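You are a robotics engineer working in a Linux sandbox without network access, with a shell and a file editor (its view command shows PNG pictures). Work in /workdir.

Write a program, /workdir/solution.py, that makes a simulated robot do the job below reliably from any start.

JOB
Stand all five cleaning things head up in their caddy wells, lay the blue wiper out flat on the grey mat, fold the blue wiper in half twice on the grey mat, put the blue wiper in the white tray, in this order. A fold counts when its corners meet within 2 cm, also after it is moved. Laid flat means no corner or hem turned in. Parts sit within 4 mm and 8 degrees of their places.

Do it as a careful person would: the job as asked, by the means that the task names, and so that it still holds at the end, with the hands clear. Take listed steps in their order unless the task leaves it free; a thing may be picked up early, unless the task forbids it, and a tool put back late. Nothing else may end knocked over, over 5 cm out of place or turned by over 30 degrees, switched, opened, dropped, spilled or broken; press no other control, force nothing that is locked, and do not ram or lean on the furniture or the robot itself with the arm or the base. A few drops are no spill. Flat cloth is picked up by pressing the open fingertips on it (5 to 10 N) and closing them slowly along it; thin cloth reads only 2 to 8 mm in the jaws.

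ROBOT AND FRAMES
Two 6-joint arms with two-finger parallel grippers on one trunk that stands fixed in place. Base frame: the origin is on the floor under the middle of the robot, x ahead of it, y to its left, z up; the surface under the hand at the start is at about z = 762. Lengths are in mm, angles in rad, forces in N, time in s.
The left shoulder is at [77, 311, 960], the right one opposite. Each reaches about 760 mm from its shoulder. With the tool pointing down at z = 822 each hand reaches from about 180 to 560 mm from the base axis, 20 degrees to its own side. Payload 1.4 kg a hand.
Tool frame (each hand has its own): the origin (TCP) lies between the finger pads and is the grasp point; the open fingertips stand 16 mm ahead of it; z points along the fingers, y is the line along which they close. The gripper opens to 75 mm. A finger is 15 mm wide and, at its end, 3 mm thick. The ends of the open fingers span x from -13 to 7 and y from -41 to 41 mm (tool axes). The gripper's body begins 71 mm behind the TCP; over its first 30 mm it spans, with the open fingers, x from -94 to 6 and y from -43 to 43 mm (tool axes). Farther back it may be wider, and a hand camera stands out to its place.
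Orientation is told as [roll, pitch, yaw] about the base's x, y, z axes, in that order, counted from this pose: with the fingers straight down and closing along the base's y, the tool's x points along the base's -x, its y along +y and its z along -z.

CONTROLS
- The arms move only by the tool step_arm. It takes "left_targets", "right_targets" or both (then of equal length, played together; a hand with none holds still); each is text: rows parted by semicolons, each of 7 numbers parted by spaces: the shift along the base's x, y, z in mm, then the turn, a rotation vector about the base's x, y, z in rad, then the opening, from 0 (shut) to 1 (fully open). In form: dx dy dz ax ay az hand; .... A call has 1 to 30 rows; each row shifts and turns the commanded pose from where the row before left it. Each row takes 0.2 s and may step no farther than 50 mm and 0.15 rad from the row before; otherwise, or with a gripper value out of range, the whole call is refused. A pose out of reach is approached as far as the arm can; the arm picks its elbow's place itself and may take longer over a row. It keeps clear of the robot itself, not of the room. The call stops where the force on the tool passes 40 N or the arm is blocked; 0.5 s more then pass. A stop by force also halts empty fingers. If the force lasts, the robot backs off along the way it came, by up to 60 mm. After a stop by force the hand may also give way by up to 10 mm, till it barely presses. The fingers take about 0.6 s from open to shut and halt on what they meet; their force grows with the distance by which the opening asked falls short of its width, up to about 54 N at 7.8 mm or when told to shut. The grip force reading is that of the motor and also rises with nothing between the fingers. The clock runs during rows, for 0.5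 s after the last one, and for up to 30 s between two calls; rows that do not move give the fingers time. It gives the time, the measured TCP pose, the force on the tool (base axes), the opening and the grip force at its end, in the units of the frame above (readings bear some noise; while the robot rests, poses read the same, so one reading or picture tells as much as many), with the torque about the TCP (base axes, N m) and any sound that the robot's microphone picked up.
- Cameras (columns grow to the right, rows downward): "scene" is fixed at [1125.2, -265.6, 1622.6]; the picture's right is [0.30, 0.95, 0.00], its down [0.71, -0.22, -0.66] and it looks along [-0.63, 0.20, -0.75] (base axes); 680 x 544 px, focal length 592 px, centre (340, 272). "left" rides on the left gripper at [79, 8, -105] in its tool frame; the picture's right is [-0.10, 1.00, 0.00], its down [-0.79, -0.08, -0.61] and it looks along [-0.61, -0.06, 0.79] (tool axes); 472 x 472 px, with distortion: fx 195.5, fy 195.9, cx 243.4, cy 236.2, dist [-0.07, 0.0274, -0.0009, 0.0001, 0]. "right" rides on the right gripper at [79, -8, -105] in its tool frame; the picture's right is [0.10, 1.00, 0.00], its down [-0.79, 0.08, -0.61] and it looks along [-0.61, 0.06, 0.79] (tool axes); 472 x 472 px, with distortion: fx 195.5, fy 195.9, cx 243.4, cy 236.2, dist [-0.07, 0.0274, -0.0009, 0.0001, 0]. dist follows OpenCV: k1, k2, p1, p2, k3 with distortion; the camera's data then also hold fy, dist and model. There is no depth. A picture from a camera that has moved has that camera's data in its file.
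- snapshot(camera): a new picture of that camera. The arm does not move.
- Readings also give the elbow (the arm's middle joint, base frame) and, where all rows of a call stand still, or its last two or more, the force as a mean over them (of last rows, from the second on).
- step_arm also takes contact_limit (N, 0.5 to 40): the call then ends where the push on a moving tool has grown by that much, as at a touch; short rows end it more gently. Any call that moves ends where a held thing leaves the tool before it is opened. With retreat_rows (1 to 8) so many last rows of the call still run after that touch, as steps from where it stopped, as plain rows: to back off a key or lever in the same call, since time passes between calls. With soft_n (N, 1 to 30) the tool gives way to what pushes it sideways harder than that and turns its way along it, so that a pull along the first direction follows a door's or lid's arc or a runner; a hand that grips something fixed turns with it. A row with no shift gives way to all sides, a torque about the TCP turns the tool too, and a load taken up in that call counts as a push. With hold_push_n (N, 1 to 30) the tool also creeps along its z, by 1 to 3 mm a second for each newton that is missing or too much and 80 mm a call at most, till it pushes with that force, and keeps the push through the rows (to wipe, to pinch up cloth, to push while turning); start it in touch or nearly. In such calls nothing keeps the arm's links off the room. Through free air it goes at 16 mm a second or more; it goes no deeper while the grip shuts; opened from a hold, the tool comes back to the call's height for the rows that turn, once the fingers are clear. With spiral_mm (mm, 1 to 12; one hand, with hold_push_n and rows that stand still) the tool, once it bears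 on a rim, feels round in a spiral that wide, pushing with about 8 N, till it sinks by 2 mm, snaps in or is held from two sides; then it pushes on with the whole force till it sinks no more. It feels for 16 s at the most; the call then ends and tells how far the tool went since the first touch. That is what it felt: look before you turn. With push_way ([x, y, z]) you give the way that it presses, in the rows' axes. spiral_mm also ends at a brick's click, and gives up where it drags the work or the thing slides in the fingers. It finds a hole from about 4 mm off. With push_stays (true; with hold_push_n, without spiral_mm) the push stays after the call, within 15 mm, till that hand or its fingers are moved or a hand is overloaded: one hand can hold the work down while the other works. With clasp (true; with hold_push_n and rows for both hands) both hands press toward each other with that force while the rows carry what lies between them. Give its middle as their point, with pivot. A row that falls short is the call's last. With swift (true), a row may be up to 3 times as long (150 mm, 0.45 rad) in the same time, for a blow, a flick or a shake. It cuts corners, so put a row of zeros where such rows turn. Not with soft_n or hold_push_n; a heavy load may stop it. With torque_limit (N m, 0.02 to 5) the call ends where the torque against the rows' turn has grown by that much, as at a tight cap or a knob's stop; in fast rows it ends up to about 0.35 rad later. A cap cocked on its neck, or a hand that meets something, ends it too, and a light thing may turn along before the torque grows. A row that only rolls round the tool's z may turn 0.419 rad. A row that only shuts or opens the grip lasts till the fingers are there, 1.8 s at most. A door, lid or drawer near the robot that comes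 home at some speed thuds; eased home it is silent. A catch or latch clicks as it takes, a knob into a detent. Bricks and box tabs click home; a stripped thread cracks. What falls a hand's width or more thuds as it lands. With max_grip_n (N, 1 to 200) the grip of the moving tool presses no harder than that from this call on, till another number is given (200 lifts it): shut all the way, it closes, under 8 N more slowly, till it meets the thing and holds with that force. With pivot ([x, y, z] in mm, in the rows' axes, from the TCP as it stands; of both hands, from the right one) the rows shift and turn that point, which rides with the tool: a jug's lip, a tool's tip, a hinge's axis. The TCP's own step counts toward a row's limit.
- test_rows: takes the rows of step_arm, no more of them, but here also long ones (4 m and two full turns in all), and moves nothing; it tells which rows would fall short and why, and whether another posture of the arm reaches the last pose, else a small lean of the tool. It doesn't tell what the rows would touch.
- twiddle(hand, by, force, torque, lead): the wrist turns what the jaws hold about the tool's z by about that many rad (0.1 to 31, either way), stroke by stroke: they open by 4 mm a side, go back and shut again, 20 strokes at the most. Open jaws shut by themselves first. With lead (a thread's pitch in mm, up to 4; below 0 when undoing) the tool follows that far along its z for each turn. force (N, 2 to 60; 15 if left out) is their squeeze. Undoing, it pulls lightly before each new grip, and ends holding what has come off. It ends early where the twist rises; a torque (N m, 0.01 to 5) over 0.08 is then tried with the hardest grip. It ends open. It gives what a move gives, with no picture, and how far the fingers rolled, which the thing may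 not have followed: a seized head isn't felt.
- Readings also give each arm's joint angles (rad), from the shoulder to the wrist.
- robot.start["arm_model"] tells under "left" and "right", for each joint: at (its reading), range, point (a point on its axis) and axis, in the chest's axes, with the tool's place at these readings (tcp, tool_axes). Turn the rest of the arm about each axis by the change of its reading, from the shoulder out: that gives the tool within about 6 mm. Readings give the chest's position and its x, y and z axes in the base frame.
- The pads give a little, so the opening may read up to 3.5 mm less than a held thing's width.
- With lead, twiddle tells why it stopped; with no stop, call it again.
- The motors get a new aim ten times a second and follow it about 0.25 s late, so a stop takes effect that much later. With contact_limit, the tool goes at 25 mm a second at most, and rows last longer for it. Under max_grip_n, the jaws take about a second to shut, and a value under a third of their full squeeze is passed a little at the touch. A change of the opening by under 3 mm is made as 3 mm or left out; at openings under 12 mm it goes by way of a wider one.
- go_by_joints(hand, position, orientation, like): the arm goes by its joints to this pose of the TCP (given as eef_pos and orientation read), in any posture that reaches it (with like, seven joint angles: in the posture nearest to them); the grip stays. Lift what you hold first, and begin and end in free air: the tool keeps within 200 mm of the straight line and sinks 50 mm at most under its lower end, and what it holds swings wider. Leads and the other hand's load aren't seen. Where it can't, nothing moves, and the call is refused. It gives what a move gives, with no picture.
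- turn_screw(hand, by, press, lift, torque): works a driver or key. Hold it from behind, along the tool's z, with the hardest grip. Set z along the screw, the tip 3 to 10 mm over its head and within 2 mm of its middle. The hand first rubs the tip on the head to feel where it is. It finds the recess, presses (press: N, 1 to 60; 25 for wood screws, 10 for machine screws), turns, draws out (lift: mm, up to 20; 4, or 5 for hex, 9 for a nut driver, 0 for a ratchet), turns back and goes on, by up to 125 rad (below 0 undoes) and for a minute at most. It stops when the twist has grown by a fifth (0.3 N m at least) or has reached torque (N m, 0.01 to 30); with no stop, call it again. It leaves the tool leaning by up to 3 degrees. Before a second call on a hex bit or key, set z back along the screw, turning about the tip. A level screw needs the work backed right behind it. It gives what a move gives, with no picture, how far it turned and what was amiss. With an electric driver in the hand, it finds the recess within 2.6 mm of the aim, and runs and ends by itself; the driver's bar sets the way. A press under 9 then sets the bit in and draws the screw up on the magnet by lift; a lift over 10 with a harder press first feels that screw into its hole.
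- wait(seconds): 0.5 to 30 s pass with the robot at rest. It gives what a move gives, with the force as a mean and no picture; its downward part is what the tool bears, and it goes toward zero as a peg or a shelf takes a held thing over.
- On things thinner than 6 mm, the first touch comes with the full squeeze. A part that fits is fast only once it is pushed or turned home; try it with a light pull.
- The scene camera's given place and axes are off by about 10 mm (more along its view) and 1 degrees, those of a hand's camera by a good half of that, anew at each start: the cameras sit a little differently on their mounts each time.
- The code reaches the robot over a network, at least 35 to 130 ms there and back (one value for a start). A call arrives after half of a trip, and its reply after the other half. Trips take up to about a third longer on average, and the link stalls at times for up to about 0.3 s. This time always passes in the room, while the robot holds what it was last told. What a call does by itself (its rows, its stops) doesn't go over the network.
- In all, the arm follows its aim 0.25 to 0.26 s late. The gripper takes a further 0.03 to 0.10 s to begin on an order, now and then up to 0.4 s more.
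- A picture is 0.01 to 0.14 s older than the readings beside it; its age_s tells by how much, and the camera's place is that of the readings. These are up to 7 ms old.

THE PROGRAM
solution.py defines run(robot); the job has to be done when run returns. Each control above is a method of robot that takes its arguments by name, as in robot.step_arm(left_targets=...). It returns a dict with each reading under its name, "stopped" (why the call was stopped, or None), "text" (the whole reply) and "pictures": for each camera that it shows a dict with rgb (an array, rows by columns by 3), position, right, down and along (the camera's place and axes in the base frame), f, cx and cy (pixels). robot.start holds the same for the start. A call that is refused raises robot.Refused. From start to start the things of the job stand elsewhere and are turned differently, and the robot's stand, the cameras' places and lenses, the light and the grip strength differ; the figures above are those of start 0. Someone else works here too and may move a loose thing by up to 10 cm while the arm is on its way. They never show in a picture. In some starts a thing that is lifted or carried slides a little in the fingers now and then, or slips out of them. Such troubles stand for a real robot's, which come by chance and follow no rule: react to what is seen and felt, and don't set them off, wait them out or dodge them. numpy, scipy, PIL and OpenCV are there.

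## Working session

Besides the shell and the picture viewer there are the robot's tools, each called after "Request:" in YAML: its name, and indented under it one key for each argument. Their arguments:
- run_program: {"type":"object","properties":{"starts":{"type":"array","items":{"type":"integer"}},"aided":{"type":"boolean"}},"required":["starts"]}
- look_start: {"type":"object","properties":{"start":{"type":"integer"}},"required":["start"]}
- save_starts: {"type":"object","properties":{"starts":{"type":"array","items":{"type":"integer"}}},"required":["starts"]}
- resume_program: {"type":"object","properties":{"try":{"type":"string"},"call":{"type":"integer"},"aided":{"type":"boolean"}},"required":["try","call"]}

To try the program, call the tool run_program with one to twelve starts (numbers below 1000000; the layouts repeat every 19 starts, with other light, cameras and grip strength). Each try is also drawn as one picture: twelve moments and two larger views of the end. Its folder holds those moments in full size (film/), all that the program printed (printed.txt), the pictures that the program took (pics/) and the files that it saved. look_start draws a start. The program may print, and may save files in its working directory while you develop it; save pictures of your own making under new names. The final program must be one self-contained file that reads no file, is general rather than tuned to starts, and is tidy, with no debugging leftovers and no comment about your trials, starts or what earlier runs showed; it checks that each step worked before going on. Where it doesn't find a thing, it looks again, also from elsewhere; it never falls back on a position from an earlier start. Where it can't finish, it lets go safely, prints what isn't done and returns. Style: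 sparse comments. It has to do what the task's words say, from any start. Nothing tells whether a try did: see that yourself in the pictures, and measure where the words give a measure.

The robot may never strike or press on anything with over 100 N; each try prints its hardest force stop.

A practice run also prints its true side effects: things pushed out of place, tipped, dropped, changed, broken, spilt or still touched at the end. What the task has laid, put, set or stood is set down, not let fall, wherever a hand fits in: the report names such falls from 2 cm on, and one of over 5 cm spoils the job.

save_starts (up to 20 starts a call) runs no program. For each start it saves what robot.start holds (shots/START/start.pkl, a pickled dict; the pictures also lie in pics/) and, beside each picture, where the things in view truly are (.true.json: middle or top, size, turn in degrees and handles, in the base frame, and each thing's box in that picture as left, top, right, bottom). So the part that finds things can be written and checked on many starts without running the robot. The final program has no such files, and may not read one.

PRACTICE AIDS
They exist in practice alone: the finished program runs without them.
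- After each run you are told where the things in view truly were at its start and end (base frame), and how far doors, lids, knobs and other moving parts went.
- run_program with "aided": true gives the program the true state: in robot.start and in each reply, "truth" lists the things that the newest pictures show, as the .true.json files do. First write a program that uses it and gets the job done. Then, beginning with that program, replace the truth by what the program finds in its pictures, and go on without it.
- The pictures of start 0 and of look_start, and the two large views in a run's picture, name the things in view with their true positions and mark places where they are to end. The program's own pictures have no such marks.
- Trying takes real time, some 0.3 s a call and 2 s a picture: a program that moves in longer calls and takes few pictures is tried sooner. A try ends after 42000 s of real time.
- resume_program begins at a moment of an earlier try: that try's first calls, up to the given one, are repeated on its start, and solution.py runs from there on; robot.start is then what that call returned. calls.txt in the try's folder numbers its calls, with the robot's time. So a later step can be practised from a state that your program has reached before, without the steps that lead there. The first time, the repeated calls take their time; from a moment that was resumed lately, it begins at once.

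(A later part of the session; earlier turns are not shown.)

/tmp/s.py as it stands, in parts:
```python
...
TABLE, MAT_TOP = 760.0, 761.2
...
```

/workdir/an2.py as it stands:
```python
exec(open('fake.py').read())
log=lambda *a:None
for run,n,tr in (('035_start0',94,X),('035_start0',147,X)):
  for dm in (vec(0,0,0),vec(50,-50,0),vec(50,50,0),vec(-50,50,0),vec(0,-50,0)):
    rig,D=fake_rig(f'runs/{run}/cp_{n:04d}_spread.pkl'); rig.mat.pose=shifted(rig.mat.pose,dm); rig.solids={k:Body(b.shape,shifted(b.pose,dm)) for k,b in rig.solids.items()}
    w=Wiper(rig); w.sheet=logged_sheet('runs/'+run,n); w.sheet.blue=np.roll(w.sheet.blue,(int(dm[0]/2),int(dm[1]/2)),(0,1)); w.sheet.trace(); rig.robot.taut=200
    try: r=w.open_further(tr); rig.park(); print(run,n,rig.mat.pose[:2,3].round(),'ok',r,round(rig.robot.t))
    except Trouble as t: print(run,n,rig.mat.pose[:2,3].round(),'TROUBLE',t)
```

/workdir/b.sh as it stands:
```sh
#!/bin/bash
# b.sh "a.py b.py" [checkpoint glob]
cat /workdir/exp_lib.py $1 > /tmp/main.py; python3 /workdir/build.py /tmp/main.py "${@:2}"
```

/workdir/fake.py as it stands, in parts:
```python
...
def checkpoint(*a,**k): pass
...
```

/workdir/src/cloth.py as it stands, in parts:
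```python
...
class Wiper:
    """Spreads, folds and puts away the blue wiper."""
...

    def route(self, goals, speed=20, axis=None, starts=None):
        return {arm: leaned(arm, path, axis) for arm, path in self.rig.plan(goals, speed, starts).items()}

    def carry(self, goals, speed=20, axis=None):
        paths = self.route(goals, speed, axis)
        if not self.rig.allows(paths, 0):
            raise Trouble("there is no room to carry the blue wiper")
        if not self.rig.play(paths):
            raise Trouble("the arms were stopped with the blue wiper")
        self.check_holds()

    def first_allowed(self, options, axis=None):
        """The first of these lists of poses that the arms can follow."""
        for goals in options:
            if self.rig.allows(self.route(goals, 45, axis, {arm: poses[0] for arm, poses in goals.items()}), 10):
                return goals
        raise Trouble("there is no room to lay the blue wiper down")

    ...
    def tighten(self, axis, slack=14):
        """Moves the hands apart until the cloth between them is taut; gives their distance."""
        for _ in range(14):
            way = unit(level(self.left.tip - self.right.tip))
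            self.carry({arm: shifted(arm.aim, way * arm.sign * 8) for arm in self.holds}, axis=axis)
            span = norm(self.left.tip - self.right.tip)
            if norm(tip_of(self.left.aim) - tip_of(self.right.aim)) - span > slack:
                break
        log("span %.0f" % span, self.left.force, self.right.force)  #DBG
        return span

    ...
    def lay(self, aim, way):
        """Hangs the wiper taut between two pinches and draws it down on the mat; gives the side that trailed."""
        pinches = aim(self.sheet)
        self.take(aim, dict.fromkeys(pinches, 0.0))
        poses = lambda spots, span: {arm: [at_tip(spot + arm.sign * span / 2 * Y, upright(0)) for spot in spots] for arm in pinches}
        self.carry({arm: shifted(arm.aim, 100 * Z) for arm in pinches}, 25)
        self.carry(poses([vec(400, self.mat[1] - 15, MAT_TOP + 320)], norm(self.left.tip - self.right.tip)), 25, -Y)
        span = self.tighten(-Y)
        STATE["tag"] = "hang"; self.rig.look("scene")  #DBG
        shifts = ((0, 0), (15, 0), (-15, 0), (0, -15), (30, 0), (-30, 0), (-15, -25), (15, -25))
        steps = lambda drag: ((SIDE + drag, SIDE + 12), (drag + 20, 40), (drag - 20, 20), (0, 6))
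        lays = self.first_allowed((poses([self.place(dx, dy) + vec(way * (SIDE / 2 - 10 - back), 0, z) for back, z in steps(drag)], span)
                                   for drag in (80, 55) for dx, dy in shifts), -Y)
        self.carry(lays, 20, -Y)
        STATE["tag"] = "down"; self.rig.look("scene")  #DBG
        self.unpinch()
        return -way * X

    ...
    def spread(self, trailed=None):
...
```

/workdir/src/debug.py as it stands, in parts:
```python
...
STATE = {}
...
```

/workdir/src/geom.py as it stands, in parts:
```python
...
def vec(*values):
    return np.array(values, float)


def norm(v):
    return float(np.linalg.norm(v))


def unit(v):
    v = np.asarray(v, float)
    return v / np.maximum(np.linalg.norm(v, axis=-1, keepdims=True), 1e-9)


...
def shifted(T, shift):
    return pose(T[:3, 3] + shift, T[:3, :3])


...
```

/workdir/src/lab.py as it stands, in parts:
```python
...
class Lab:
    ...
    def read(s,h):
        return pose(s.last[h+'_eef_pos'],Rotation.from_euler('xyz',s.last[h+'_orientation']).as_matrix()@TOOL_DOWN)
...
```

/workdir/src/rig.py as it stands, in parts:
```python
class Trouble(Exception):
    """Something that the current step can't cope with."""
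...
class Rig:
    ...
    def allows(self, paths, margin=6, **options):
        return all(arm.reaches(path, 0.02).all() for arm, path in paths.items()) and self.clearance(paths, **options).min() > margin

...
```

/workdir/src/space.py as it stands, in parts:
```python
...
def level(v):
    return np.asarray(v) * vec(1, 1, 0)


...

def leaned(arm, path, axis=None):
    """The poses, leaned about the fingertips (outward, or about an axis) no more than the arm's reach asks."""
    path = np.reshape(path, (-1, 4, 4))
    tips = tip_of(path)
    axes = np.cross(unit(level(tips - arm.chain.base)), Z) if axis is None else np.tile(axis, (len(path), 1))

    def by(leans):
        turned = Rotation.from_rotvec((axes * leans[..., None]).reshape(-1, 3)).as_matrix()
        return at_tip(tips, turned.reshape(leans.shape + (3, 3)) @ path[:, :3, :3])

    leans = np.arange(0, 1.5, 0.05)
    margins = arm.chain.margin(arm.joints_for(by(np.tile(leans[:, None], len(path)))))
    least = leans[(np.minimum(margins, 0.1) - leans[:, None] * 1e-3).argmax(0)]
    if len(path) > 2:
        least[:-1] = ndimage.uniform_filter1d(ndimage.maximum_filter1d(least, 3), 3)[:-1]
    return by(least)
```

```bash
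cd /workdir; python3 - <<'E'
s=open('/workdir/src/space.py').read()
s=s.replace('def leaned(arm, path, axis=None):','def leaned(arm, path, square=False):')
s=s.replace('"""The poses, leaned about the fingertips (outward, or about an axis) no more than the arm\'s reach asks."""','"""The poses, leaned outward no more than the arm\'s reach asks; if square, only about the line of the fingertips."""')
s=s.replace("axes = np.cross(unit(level(tips - arm.chain.base)), Z) if axis is None else np.tile(axis, (len(path), 1))","axes = -path[:, :3, 1] if square else np.cross(unit(level(tips - arm.chain.base)), Z)")
open('/workdir/src/space.py','w').write(s)
s=open('/workdir/src/cloth.py').read()
s=s.replace('axis=None','square=False').replace('axis=axis','square=True').replace(', axis',', square').replace('def tighten(self, square, slack=14)','def tighten(self, square, slack=14)').replace('square=True)\n            span','square=square)\n            span')
s=s.replace('25, -Y)','25, True)').replace('self.tighten(-Y)','self.tighten(True)').replace('shifts), -Y)','shifts), True)').replace('20, -Y)','20, True)')
old=s[s.index('        self.carry({arm: shifted(arm.aim, 100 * Z) for arm in pinches}, 25)'):s.index('        span = self.tighten')]
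new='''        span, middle = norm(self.left.tip - self.right.tip), vec(400, self.mat[1] - 15, MAT_TOP)
        rises = (poses([middle + vec(dx, 0, z), middle + 320 * Z], span) for z in (200, 120) for dx in (0, 50, -50))
        rise = self.first_allowed(({arm: [arm.aim, shifted(arm.aim, 50 * Z), *path] for arm, path in rise.items()} for rise in rises), True, 0)
        self.carry(rise, 25, True)
'''
s=s.replace(old,new)
s=s.replace("def first_allowed(self, options, square=False):","def first_allowed(self, options, square=False, margin=10):").replace("for arm, poses in goals.items()}), 10):","for arm, poses in goals.items()}), margin):")
s=s.replace("if not self.rig.allows(paths, 0):\n            raise Trouble(\"there is no room to carry","if not self.rig.allows(paths, -4):\n            raise Trouble(\"there is no room to carry")
open('/workdir/src/cloth.py','w').write(s)
E
grep -n "square" src/cloth.py | cut -c1-140; WHY=1 python3 an2.py | grep -B1 "TROUBLE\|ok" | cut -c1-200
cat > exp_a.py <<'E'
def main(rig):
    STATE['go on']=True
    w=Wiper(rig); w.spread(STATE['more'].get('trailed')); checkpoint(rig,'flat')
E
./b.sh exp_a.py
```

```text
83:    def route(self, goals, speed=20, square=False, starts=None):
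84:        return {arm: leaned(arm, path, square) for arm, path in self.rig.plan(goals, speed, starts).items()}
86:    def carry(self, goals, speed=20, square=False):
87:        paths = self.route(goals, speed, square)
94:    def first_allowed(self, options, square=False, margin=10):
97:            if self.rig.allows(self.route(goals, 45, square, {arm: poses[0] for arm, poses in goals.items()}), margin):
129:    def tighten(self, square, slack=14):
133:            self.carry({arm: shifted(arm.aim, way * arm.sign * 8) for arm in self.holds}, square=square)
226:        """One step from a heap by way of a cone and a triangle to a square; gives the side that trailed."""
035_start0 94 [463. -21.] ok [-1. -0. -0.] 40
  refused: {'left': ('reach 0.24 at 16/17 j3', 'beam 162', 'room 13')} apart 158 at 0
035_start0 94 [513. -71.] ok [-1. -0. -0.] 42
035_start0 94 [513.  29.] ok [-1. -0. -0.] 40
--
  refused: {'right': ('reach 0.01 at 0/13 j3', 'beam 162', 'room 113'), 'left': ('reach 0.02 at 0/13 j3', 'beam 162', 'room 148')} apart 35 at 0
035_start0 94 [413.  29.] ok [-1. -0. -0.] 41
035_start0 94 [463. -71.] ok [-1. -0. -0.] 41
--
  refused: {'left': ('reach 0.24 at 14/15 j3', 'beam 162', 'room 23')} apart 176 at 0
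035_start0 147 [463. -21.] ok [-1. -0. -0.] 43
  refused: {'left': ('reach 0.24 at 16/17 j3', 'beam 162', 'room 13')} apart 179 at 0
035_start0 147 [513. -71.] ok [-1. -0. -0.] 43
--
  refused: {'left': ('reach 0.24 at 14/15 j3', 'beam 162', 'room 23')} apart 175 at 0
035_start0 147 [513.  29.] ok [-1. -0. -0.] 43
--
  refused: {'right': ('reach 0.14 at 15/16 j3', 'beam 163', 'room 93'), 'left': ('reach 0.11 at 15/16 j3', 'beam 34', 'room 30')} apart -2 at 7
035_start0 147 [413.  29.] TROUBLE there is no room to lay the blue wiper down
  refused: {'left': ('reach 0.28 at 0/10 j3', 'beam 81', 'room 18')} apart 60 at 9
035_start0 147 [463. -71.] ok [-1. -0. -0.] 42
```

Request:
run_program:
  starts: [0,1,2,3,4,5,6,7,9,11,13,16]
  aided: true

```text
start 0: the program ran to its end; ended at 185 s after 99 calls; force stops 0; side effects: none; picture: runs/036_start0/film.png
truly, at the start (base frame, mm): cleaning caddy middle [390.0, 441.0, 778.0], turned -166.0 degrees; alcohol dispenser middle [415.0, 206.0, 806.0], turned 11.0 degrees; swab tube middle [405.0, 326.0, 803.0], turned 45.0 degrees; flux pen middle [266.0, 281.0, 767.0], turned 1.0 degrees; board brush middle [335.0, 279.0, 776.0], turned 3.0 degrees; cleaning gel bottle middle [536.0, 252.0, 804.0], turned 68.0 degrees; blue wiper middle [356.0, -339.0, 783.0], its own corners [[290.0, -286.0, 769.0], [348.0, -405.0, 761.0], [368.0, -409.0, 761.0], [383.0, -223.0, 763.0]], 27% lying open; grey mat top [455.0, -50.0, 762.0], turned -90.0 degrees; wiper tray top [600.0, -375.0, 764.0], turned -90.0 degrees; white tray middle [600.0, -375.0, 772.0], turned -90.0 degrees
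truly, at the end (base frame, mm): cleaning caddy middle [390.0, 441.0, 778.0], turned -166.0 degrees; alcohol dispenser middle [415.0, 206.0, 806.0], turned 11.0 degrees; swab tube middle [405.0, 326.0, 803.0], turned 45.0 degrees; flux pen middle [266.0, 281.0, 767.0], turned 1.0 degrees; board brush middle [335.0, 279.0, 776.0], turned 3.0 degrees; cleaning gel bottle middle [536.0, 252.0, 804.0], turned 68.0 degrees; blue wiper middle [388.0, -64.0, 769.0], its own corners [[339.0, -130.0, 763.0], [360.0, -221.0, 765.0], [479.0, -89.0, 763.0], [323.0, 74.0, 763.0]], 43% lying open; grey mat top [455.0, -50.0, 762.0], turned -90.0 degrees; wiper tray top [600.0, -375.0, 764.0], turned -90.0 degrees; white tray middle [600.0, -375.0, 772.0], turned -90.0 degrees
EXCEPTION

start 1: the program ran to its end; ended at 313 s after 195 calls; force stops 0; side effects: none; picture: runs/036_start1/film.png
truly, at the start (base frame, mm): cleaning caddy middle [528.0, 207.0, 779.0], turned 106.0 degrees; alcohol dispenser middle [410.0, 150.0, 806.0], turned -85.0 degrees; swab tube middle [412.0, 240.0, 803.0], turned -127.0 degrees; flux pen middle [236.0, 288.0, 767.0], turned 164.0 degrees; board brush middle [334.0, 226.0, 776.0], turned 0.0 degrees; cleaning gel bottle middle [347.0, 129.0, 804.0], turned -113.0 degrees; blue wiper middle [314.0, -441.0, 784.0], its own corners [[269.0, -379.0, 762.0], [291.0, -492.0, 772.0], [319.0, -508.0, 761.0], [362.0, -343.0, 761.0]], 23% lying open; grey mat top [455.0, -100.0, 762.0], turned -90.0 degrees; wiper tray top [635.0, -425.0, 764.0], turned -83.0 degrees; white tray middle [635.0, -425.0, 772.0], turned -83.0 degrees
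truly, at the end (base frame, mm): cleaning caddy middle [528.0, 207.0, 779.0], turned 106.0 degrees; alcohol dispenser middle [410.0, 150.0, 806.0], turned -85.0 degrees; swab tube middle [412.0, 240.0, 803.0], turned -127.0 degrees; flux pen middle [236.0, 288.0, 767.0], turned 164.0 degrees; board brush middle [334.0, 226.0, 776.0], turned 0.0 degrees; cleaning gel bottle middle [347.0, 129.0, 804.0], turned -113.0 degrees; blue wiper middle [358.0, -120.0, 765.0], its own corners [[482.0, -239.0, 763.0], [362.0, -254.0, 770.0], [404.0, 0.0, 774.0], [382.0, -17.0, 763.0]], 57% lying open; grey mat top [455.0, -100.0, 762.0], turned -90.0 degrees; wiper tray top [635.0, -425.0, 764.0], turned -83.0 degrees; white tray middle [635.0, -425.0, 772.0], turned -83.0 degrees
EXCEPTION

start 2: the program ran to its end; ended at 265 s after 166 calls; force stops 0; side effects: esd wiper is still touched; picture: runs/036_start2/film.png
truly, at the start (base frame, mm): cleaning caddy middle [511.0, 219.0, 779.0], turned 111.0 degrees; alcohol dispenser middle [398.0, 198.0, 806.0], turned 71.0 degrees; swab tube middle [390.0, 267.0, 803.0], turned -8.0 degrees; flux pen middle [243.0, 273.0, 777.0], turned -3.0 degrees; board brush middle [286.0, 275.0, 776.0], turned 0.0 degrees; cleaning gel bottle middle [275.0, 395.0, 804.0], turned 141.0 degrees; blue wiper middle [301.0, -392.0, 778.0], its own corners [[234.0, -342.0, 761.0], [266.0, -470.0, 788.0], [317.0, -462.0, 772.0], [351.0, -276.0, 761.0]], 30% lying open; grey mat top [405.0, -50.0, 762.0], turned -90.0 degrees; wiper tray top [571.0, -380.0, 764.0], turned -95.0 degrees; white tray middle [571.0, -380.0, 772.0], turned -95.0 degrees
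truly, at the end (base frame, mm): cleaning caddy middle [511.0, 219.0, 779.0], turned 111.0 degrees; alcohol dispenser middle [398.0, 198.0, 806.0], turned 71.0 degrees; swab tube middle [390.0, 267.0, 803.0], turned -8.0 degrees; flux pen middle [243.0, 273.0, 777.0], turned -3.0 degrees; board brush middle [286.0, 275.0, 776.0], turned 0.0 degrees; cleaning gel bottle middle [275.0, 395.0, 804.0], turned 141.0 degrees; blue wiper middle [421.0, 153.0, 835.0], its own corners [[381.0, 0.0, 763.0], [523.0, 94.0, 851.0], [465.0, 266.0, 949.0], [370.0, 191.0, 761.0]], 40% lying open; grey mat top [405.0, -50.0, 762.0], turned -90.0 degrees; wiper tray top [571.0, -380.0, 764.0], turned -95.0 degrees; bench wiper middle [849.0, 101.0, 763.0], its own corners [[1036.0, -44.0, 763.0], [993.0, 277.0, 765.0], [673.0, 240.0, 763.0], [715.0, -80.0, 764.0]], 100% lying open; white plastic bag middle [631.0, 560.0, 788.0]; cloth pouch middle [736.0, 511.0, 780.0]
EXCEPTION

start 3: the program ran to its end; ended at 297 s after 160 calls; force stops 0; side effects: none; picture: runs/036_start3/film.png
truly, at the start (base frame, mm): cleaning caddy middle [514.0, 508.0, 778.0], turned 103.0 degrees; alcohol dispenser middle [524.0, 282.0, 806.0], turned -141.0 degrees; swab tube middle [414.0, 513.0, 803.0], turned -1.0 degrees; flux pen middle [347.0, 408.0, 767.0], turned 15.0 degrees; board brush middle [293.0, 379.0, 776.0], turned 3.0 degrees; cleaning gel bottle middle [409.0, 344.0, 804.0], turned 85.0 degrees; blue wiper middle [289.0, -260.0, 779.0], its own corners [[230.0, -208.0, 761.0], [260.0, -343.0, 761.0], [331.0, -325.0, 774.0], [337.0, -153.0, 761.0]], 27% lying open; grey mat top [405.0, 50.0, 762.0], turned -90.0 degrees; wiper tray top [628.0, -277.0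, 764.0], turned -88.0 degrees
truly, at the end (base frame, mm): cleaning caddy middle [514.0, 508.0, 778.0], turned 103.0 degrees; alcohol dispenser middle [524.0, 282.0, 806.0], turned -141.0 degrees; swab tube middle [414.0, 513.0, 803.0], turned -1.0 degrees; flux pen middle [347.0, 408.0, 767.0], turned 15.0 degrees; board brush middle [293.0, 379.0, 776.0], turned 3.0 degrees; cleaning gel bottle middle [409.0, 344.0, 804.0], turned 85.0 degrees; blue wiper middle [320.0, 42.0, 768.0], its own corners [[292.0, -145.0, 769.0], [484.0, 1.0, 767.0], [269.0, 149.0, 788.0], [321.0, 140.0, 763.0]], 53% lying open; grey mat top [405.0, 50.0, 762.0], turned -90.0 degrees; wiper tray top [628.0, -277.0, 764.0], turned -88.0 degrees
EXCEPTION

start 4: the program ran to its end; ended at 294 s after 168 calls; force stops 0; side effects: none; picture: runs/036_start4/film.png
truly, at the start (base frame, mm): cleaning caddy middle [582.0, 373.0, 778.0], turned -88.0 degrees; alcohol dispenser middle [486.0, 301.0, 806.0], turned -71.0 degrees; swab tube middle [470.0, 513.0, 803.0], turned -132.0 degrees; flux pen middle [312.0, 366.0, 767.0], turned -5.0 degrees; board brush middle [386.0, 376.0, 776.0], turned 0.0 degrees; cleaning gel bottle middle [720.0, 378.0, 804.0], turned -149.0 degrees; blue wiper middle [402.0, -250.0, 780.0], its own corners [[353.0, -205.0, 762.0], [352.0, -314.0, 782.0], [437.0, -320.0, 772.0], [475.0, -178.0, 761.0]], 25% lying open; grey mat top [505.0, 50.0, 762.0], turned -90.0 degrees; wiper tray top [668.0, -266.0, 764.0], turned -86.0 degrees
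truly, at the end (base frame, mm): cleaning caddy middle [582.0, 373.0, 778.0], turned -88.0 degrees; alcohol dispenser middle [486.0, 301.0, 806.0], turned -71.0 degrees; swab tube middle [470.0, 513.0, 803.0], turned -132.0 degrees; flux pen middle [312.0, 366.0, 767.0], turned -5.0 degrees; board brush middle [386.0, 376.0, 776.0], turned 0.0 degrees; cleaning gel bottle middle [720.0, 378.0, 804.0], turned -149.0 degrees; blue wiper middle [470.0, -56.0, 771.0], its own corners [[494.0, -112.0, 780.0], [494.0, 114.0, 776.0], [470.0, -144.0, 775.0], [494.0, -182.0, 761.0]], 41% lying open; grey mat top [505.0, 50.0, 762.0], turned -90.0 degrees; wiper tray top [668.0, -266.0, 764.0], turned -86.0 degrees
EXCEPTION

start 5: the program ran to its end; ended at 333 s after 193 calls; force stops 0; side effects: none; picture: runs/036_start5/film.png
truly, at the start (base frame, mm): cleaning caddy middle [617.0, 363.0, 778.0], turned 118.0 degrees; alcohol dispenser middle [532.0, 200.0, 808.0], turned 84.0 degrees; swab tube middle [348.0, 455.0, 803.0], turned -98.0 degrees; flux pen middle [433.0, 408.0, 767.0], turned 12.0 degrees; board brush middle [386.0, 326.0, 776.0], turned 0.0 degrees; cleaning gel bottle middle [488.0, 325.0, 804.0], turned 19.0 degrees; blue wiper middle [406.0, -305.0, 781.0], its own corners [[349.0, -243.0, 763.0], [373.0, -376.0, 776.0], [420.0, -378.0, 782.0], [451.0, -212.0, 761.0]], 26% lying open; grey mat top [505.0, 0.0, 762.0], turned -90.0 degrees; wiper tray top [650.0, -325.0, 764.0], turned -90.0 degrees
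truly, at the end (base frame, mm): cleaning caddy middle [617.0, 363.0, 778.0], turned 118.0 degrees; alcohol dispenser middle [532.0, 200.0, 808.0], turned 84.0 degrees; swab tube middle [348.0, 455.0, 803.0], turned -98.0 degrees; flux pen middle [433.0, 408.0, 767.0], turned 12.0 degrees; board brush middle [386.0, 326.0, 776.0], turned 0.0 degrees; cleaning gel bottle middle [488.0, 325.0, 804.0], turned 19.0 degrees; blue wiper middle [433.0, 11.0, 772.0], its own corners [[487.0, -86.0, 767.0], [492.0, -137.0, 763.0], [401.0, 10.0, 764.0], [435.0, 82.0, 816.0]], 33% lying open; grey mat top [505.0, 0.0, 762.0], turned -90.0 degrees; wiper tray top [650.0, -325.0, 764.0], turned -90.0 degrees
EXCEPTION

start 6: the program ran to its end; ended at 194 s after 109 calls; force stops 0; side effects: none; picture: runs/036_start6/film.png
truly, at the start (base frame, mm): cleaning caddy middle [584.0, 328.0, 778.0], turned 80.0 degrees; alcohol dispenser middle [381.0, 247.0, 806.0], turned -101.0 degrees; swab tube middle [445.0, 327.0, 803.0], turned 67.0 degrees; flux pen middle [197.0, 372.0, 768.0], turned -179.0 degrees; board brush middle [283.0, 325.0, 776.0], turned -1.0 degrees; cleaning gel bottle middle [290.0, 440.0, 804.0], turned 176.0 degrees; blue wiper middle [300.0, -296.0, 782.0], its own corners [[245.0, -243.0, 761.0], [271.0, -364.0, 768.0], [300.0, -360.0, 782.0], [360.0, -226.0, 760.0]], 27% lying open; grey mat top [405.0, 0.0, 762.0], turned -90.0 degrees; wiper tray top [564.0, -329.0, 764.0], turned -85.0 degrees; white plastic bag middle [631.0, 610.0, 788.0]
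truly, at the end (base frame, mm): cleaning caddy middle [584.0, 328.0, 778.0], turned 80.0 degrees; alcohol dispenser middle [381.0, 247.0, 806.0], turned -101.0 degrees; swab tube middle [445.0, 327.0, 803.0], turned 67.0 degrees; flux pen middle [197.0, 372.0, 768.0], turned -179.0 degrees; board brush middle [283.0, 325.0, 776.0], turned -1.0 degrees; cleaning gel bottle middle [290.0, 440.0, 804.0], turned 176.0 degrees; blue wiper middle [357.0, 0.0, 772.0], its own corners [[371.0, -68.0, 776.0], [399.0, -67.0, 764.0], [270.0, -96.0, 763.0], [293.0, 53.0, 779.0]], 41% lying open; grey mat top [405.0, 0.0, 762.0], turned -90.0 degrees; wiper tray top [564.0, -329.0, 764.0], turned -85.0 degrees; white tray middle [564.0, -329.0, 772.0], turned -85.0 degrees
EXCEPTION

start 7: the program ran to its end; ended at 278 s after 141 calls; force stops 0; side effects: none; picture: runs/036_start7/film.png
truly, at the start (base frame, mm): cleaning caddy middle [527.0, 471.0, 778.0], turned -147.0 degrees; alcohol dispenser middle [405.0, 338.0, 806.0], turned -57.0 degrees; swab tube middle [371.0, 465.0, 803.0], turned -90.0 degrees; flux pen middle [244.0, 432.0, 777.0], turned 0.0 degrees; board brush middle [288.0, 425.0, 776.0], turned -3.0 degrees; cleaning gel bottle middle [229.0, 342.0, 804.0], turned -93.0 degrees; blue wiper middle [313.0, -239.0, 779.0], its own corners [[264.0, -199.0, 761.0], [279.0, -318.0, 770.0], [318.0, -296.0, 789.0], [380.0, -165.0, 761.0]], 27% lying open; grey mat top [405.0, 100.0, 762.0], turned -90.0 degrees; wiper tray top [618.0, -209.0, 764.0], turned -77.0 degrees; white tray middle [618.0, -209.0, 772.0], turned -77.0 degrees
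truly, at the end (base frame, mm): cleaning caddy middle [527.0, 471.0, 778.0], turned -147.0 degrees; alcohol dispenser middle [405.0, 338.0, 806.0], turned -57.0 degrees; swab tube middle [371.0, 465.0, 803.0], turned -90.0 degrees; flux pen middle [244.0, 432.0, 777.0], turned 0.0 degrees; board brush middle [288.0, 425.0, 776.0], turned -3.0 degrees; cleaning gel bottle middle [229.0, 342.0, 804.0], turned -93.0 degrees; blue wiper middle [362.0, 148.0, 776.0], its own corners [[353.0, 135.0, 772.0], [357.0, 158.0, 806.0], [382.0, -10.0, 768.0], [333.0, 138.0, 789.0]], 24% lying open; grey mat top [405.0, 100.0, 762.0], turned -90.0 degrees; wiper tray top [618.0, -209.0, 764.0], turned -77.0 degrees
EXCEPTION

start 9: the program ran to its end; ended at 210 s after 128 calls; force stops 0; side effects: none; picture: runs/036_start9/film.png
truly, at the start (base frame, mm): cleaning caddy middle [579.0, 476.0, 778.0], turned 77.0 degrees; alcohol dispenser middle [437.0, 350.0, 806.0], turned -117.0 degrees; swab tube middle [455.0, 484.0, 803.0], turned -92.0 degrees; flux pen middle [294.0, 432.0, 777.0], turned 0.0 degrees; board brush middle [336.0, 426.0, 776.0], turned 0.0 degrees; cleaning gel bottle middle [435.0, 537.0, 804.0], turned -179.0 degrees; blue wiper middle [342.0, -263.0, 778.0], its own corners [[303.0, -215.0, 766.0], [286.0, -331.0, 761.0], [356.0, -329.0, 803.0], [406.0, -142.0, 761.0]], 32% lying open; grey mat top [455.0, 100.0, 762.0], turned -90.0 degrees; wiper tray top [611.0, -238.0, 764.0], turned -89.0 degrees
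truly, at the end (base frame, mm): cleaning caddy middle [579.0, 476.0, 778.0], turned 77.0 degrees; alcohol dispenser middle [437.0, 350.0, 806.0], turned -117.0 degrees; swab tube middle [455.0, 484.0, 803.0], turned -92.0 degrees; flux pen middle [294.0, 432.0, 777.0], turned 0.0 degrees; board brush middle [336.0, 426.0, 776.0], turned 0.0 degrees; cleaning gel bottle middle [435.0, 537.0, 804.0], turned -179.0 degrees; blue wiper middle [359.0, 70.0, 775.0], its own corners [[366.0, 21.0, 763.0], [419.0, 14.0, 785.0], [412.0, 169.0, 765.0], [375.0, 166.0, 763.0]], 26% lying open; grey mat top [455.0, 100.0, 762.0], turned -90.0 degrees; wiper tray top [611.0, -238.0, 764.0], turned -89.0 degrees
EXCEPTION

start 11: the program ran to its end; ended at 276 s after 151 calls; force stops 0; side effects: none; picture: runs/036_start11/film.png
truly, at the start (base frame, mm): cleaning caddy middle [492.0, 382.0, 778.0], turned 67.0 degrees; alcohol dispenser middle [364.0, 257.0, 806.0], turned -100.0 degrees; swab tube middle [304.0, 431.0, 803.0], turned -24.0 degrees; flux pen middle [219.0, 330.0, 767.0], turned 1.0 degrees; board brush middle [283.0, 328.0, 776.0], turned 0.0 degrees; cleaning gel bottle middle [333.0, 349.0, 804.0], turned -27.0 degrees; blue wiper middle [271.0, -345.0, 782.0], its own corners [[197.0, -320.0, 761.0], [282.0, -421.0, 776.0], [302.0, -406.0, 780.0], [289.0, -250.0, 762.0]], 27% lying open; grey mat top [405.0, 0.0, 762.0], turned -90.0 degrees; wiper tray top [629.0, -331.0, 764.0], turned -85.0 degrees; white tray middle [629.0, -331.0, 772.0], turned -85.0 degrees
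truly, at the end (base frame, mm): cleaning caddy middle [492.0, 382.0, 778.0], turned 67.0 degrees; alcohol dispenser middle [364.0, 257.0, 806.0], turned -100.0 degrees; swab tube middle [304.0, 431.0, 803.0], turned -24.0 degrees; flux pen middle [219.0, 330.0, 767.0], turned 1.0 degrees; board brush middle [283.0, 328.0, 776.0], turned 0.0 degrees; cleaning gel bottle middle [333.0, 349.0, 804.0], turned -27.0 degrees; blue wiper middle [307.0, -2.0, 774.0], its own corners [[273.0, -169.0, 770.0], [300.0, -7.0, 772.0], [382.0, 41.0, 777.0], [353.0, -10.0, 777.0]], 26% lying open; grey mat top [405.0, 0.0, 762.0], turned -90.0 degrees; wiper tray top [629.0, -331.0, 764.0], turned -85.0 degrees; white tray middle [629.0, -331.0, 772.0], turned -85.0 degrees
EXCEPTION

start 13: the program ran to its end; ended at 321 s after 191 calls; force stops 0; side effects: none; picture: runs/036_start13/film.png
truly, at the start (base frame, mm): cleaning caddy middle [658.0, 316.0, 778.0], turned -65.0 degrees; alcohol dispenser middle [515.0, 245.0, 806.0], turned -79.0 degrees; swab tube middle [537.0, 345.0, 803.0], turned 89.0 degrees; flux pen middle [469.0, 361.0, 767.0], turned -5.0 degrees; board brush middle [381.0, 330.0, 776.0], turned -2.0 degrees; cleaning gel bottle middle [382.0, 481.0, 804.0], turned 139.0 degrees; blue wiper middle [385.0, -301.0, 778.0], its own corners [[336.0, -234.0, 761.0], [346.0, -344.0, 770.0], [442.0, -408.0, 760.0], [436.0, -193.0, 763.0]], 35% lying open; grey mat top [505.0, 0.0, 762.0], turned -90.0 degrees; wiper tray top [698.0, -326.0, 764.0], turned -97.0 degrees
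truly, at the end (base frame, mm): cleaning caddy middle [658.0, 316.0, 778.0], turned -65.0 degrees; alcohol dispenser middle [515.0, 245.0, 806.0], turned -79.0 degrees; swab tube middle [537.0, 345.0, 803.0], turned 89.0 degrees; flux pen middle [469.0, 361.0, 767.0], turned -5.0 degrees; board brush middle [381.0, 330.0, 776.0], turned -2.0 degrees; cleaning gel bottle middle [382.0, 481.0, 804.0], turned 139.0 degrees; blue wiper middle [518.0, -32.0, 770.0], its own corners [[634.0, 109.0, 763.0], [612.0, -132.0, 766.0], [464.0, -180.0, 775.0], [355.0, 61.0, 767.0]], 67% lying open; grey mat top [505.0, 0.0, 762.0], turned -90.0 degrees; wiper tray top [698.0, -326.0, 764.0], turned -97.0 degrees
EXCEPTION

start 16: the program ran to its end; ended at 324 s after 185 calls; force stops 0; side effects: none; picture: runs/036_start16/film.png
truly, at the start (base frame, mm): cleaning caddy middle [650.0, 264.0, 778.0], turned -40.0 degrees; alcohol dispenser middle [470.0, 150.0, 806.0], turned -97.0 degrees; swab tube middle [450.0, 335.0, 803.0], turned 86.0 degrees; flux pen middle [345.0, 228.0, 777.0], turned 0.0 degrees; board brush middle [386.0, 226.0, 776.0], turned 0.0 degrees; cleaning gel bottle middle [448.0, 217.0, 804.0], turned 139.0 degrees; blue wiper middle [395.0, -436.0, 780.0], its own corners [[340.0, -368.0, 761.0], [327.0, -489.0, 783.0], [388.0, -508.0, 766.0], [476.0, -382.0, 761.0]], 28% lying open; grey mat top [505.0, -100.0, 762.0], turned -90.0 degrees; wiper tray top [650.0, -425.0, 764.0], turned -90.0 degrees
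truly, at the end (base frame, mm): cleaning caddy middle [650.0, 264.0, 778.0], turned -40.0 degrees; alcohol dispenser middle [470.0, 150.0, 806.0], turned -97.0 degrees; swab tube middle [450.0, 335.0, 803.0], turned 86.0 degrees; flux pen middle [345.0, 228.0, 777.0], turned 0.0 degrees; board brush middle [386.0, 226.0, 776.0], turned 0.0 degrees; cleaning gel bottle middle [448.0, 217.0, 804.0], turned 139.0 degrees; blue wiper middle [472.0, -92.0, 765.0], its own corners [[609.0, -242.0, 763.0], [328.0, -221.0, 763.0], [334.0, -36.0, 766.0], [598.0, 46.0, 763.0]], 83% lying open; grey mat top [505.0, -100.0, 762.0], turned -90.0 degrees; wiper tray top [650.0, -425.0, 764.0], turned -90.0 degrees; white tray middle [650.0, -425.0, 772.0], turned -90.0 degrees
EXCEPTION
```

```bash
cd /workdir; for s in 0 1 2 3 4 5 6 7 9 11 13 16; do echo "== $s: $(grep -h "SURVEY\|CHOICE\|TROUBLE\|span\|stopped\|Error\|Trouble:" runs/036_start$s/dbg.txt | sed -E 's/^\[[0-9]+ #[0-9]+\] //; s/SURVEY open ([0-9.]+) .*/|\1/; s/CHOICE //; s/span ([0-9]+).*/s\1/; s/TROUBLE (.{28}).*/!\1/; s/stopped stopped (.{50}).*/#\1/' | tr '\n' ' ' | tr -s ' ')"; done; rm -f v/a.png; ROWS=1 python3 sv.py '036*' 7 2.6
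```

```text
== 0: |0.27 drag [3] [1.] |0.43 tips [1 3] [ 2. 61.] !the blue wiper isn't where i |0.43 tips [1 3] [ 1. 62.] !the blue wiper isn't where i |0.43 tips [1 3] [ 2. 62.] !the blue wiper isn't where i |0.43 tips [1 3] [ 1. 63.] !the blue wiper isn't where i |0.43 tips [1 3] [ 1. 62.] !the blue wiper isn't where i |0.43 <run_path>.Trouble: the blue wiper could not be laid flat 
== 1: |0.23 drag [3] [4.] |0.34 tips [1 3] [ 1. 65.] s155 !there is no room to lay the |0.3 drag [3] [78.] |0.34 tips [1 3] [12. 77.] s171 |0.4 hem [0 3] [ 3. 75.] s298 |0.4 hem [2 1] [127. 76.] s215 |0.57 <run_path>.Trouble: the blue wiper could not be laid flat 
== 2: |0.3 drag [3] [7.] |0.4 tips [1 3] [2. 1.] s185 |0.5 hem [1 2] [3. 0.] s233 |0.97 hem [3 0] [2. 4.] s218 |1.0 hem [1 2] [2. 2.] !a move lies beyond the left #in row 16 (right hand): the arm was blocked; the c raise Trouble(f"the {arm.side} arm was stopped on its way") <run_path>.Trouble: the left arm was stopped on its way 
== 3: |0.27 drag [3] [5.] |0.26 drag [0] [6.] |0.19 drag [2] [79.] |0.3 drag [1] [1.] |0.24 drag [2] [4.] |0.35 tips [0 2] [ 7. 76.] #in row 6 (left hand): the held thing left the tool s233 |0.53 <run_path>.Trouble: the blue wiper could not be laid flat 
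== 4: |0.25 drag [3] [26.] |0.32 tips [1 3] [21. 44.] s167 |0.32 hem [0 3] [ 2. 37.] !there is no room to lay the |0.32 drag [3] [22.] #in row 5 (right hand): the held thing left the too |0.42 drag [1] [38.] |0.41 tips [0 1] [74. 29.] !the fingers don't hold the b |0.41 <run_path>.Trouble: the blue wiper could not be laid flat 
== 5: |0.26 drag [3] [1.] |0.43 tips [1 3] [2. 3.] s193 |0.42 hem [0 3] [ 2. 79.] s199 |0.8 hem [2 1] [27. 4.] s185 |0.84 hem [0 3] [ 3. 49.] s155 !there is no room to lay the |0.31 drag [2] [24.] |0.33 <run_path>.Trouble: the blue wiper could not be laid flat 
== 6: |0.27 drag [3] [19.] |0.38 drag [1] [4.] |0.35 drag [3] [64.] |0.41 drag [0] [58.] !the blue wiper isn't where i |0.41 drag [0] [58.] !the blue wiper isn't where i |0.41 drag [0] [58.] !the blue wiper isn't where i |0.41 <run_path>.Trouble: the blue wiper could not be laid flat 
== 7: |0.27 drag [3] [36.] |0.35 tips [1 3] [ 3. 61.] s169 !there is no room to lay the |0.35 drag [3] [65.] !the blue wiper isn't where i |0.35 drag [3] [66.] |0.25 drag [1] [9.] |0.21 drag [1] [37.] |0.24 <run_path>.Trouble: the blue wiper could not be laid flat 
== 9: |0.32 drag [3] [4.] |0.47 tips [1 3] [4. 3.] s201 |0.41 hem [1 2] [49. 2.] s140 !there is no room to lay the |0.26 drag [3] [20.] !the blue wiper isn't where i |0.26 drag [3] [20.] !the blue wiper isn't where i |0.26 drag [3] [20.] !the blue wiper isn't where i |0.26 <run_path>.Trouble: the blue wiper could not be laid flat 
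== 11: |0.27 drag [3] [30.] |0.37 drag [0] [4.] #in row 6 (right hand): the held thing left the too |0.28 drag [3] [2.] |0.28 drag [0] [2.] #in row 6 (right hand): the held thing left the too |0.26 drag [3] [1.] |0.27 drag [2] [4.] |0.26 <run_path>.Trouble: the blue wiper could not be laid flat 
== 13: |0.35 drag [3] [13.] |0.33 tips [0 3] [54. 7.] s167 |0.41 hem [2 3] [2. 1.] #in row 6 (right hand): the held thing left the too !the fingers don't hold the b |0.45 drag [3] [36.] #in row 6 (right hand): the held thing left the too |0.39 tips [1 3] [ 1. 71.] s187 |0.36 hem [1 0] [1. 2.] #in row 6 (right hand): the held thing left the too s208 |0.67 <run_path>.Trouble: the blue wiper could not be laid flat 
== 16: |0.28 drag [3] [32.] |0.3 drag [1] [2.] |0.36 drag [3] [1.] |0.41 tips [1 3] [ 2. 65.] s170 |0.42 hem [0 3] [ 3. 62.] s194 |0.7 hem [2 1] [78. 2.] s201 |0.83 <run_path>.Trouble: the blue wiper could not be laid flat 
```

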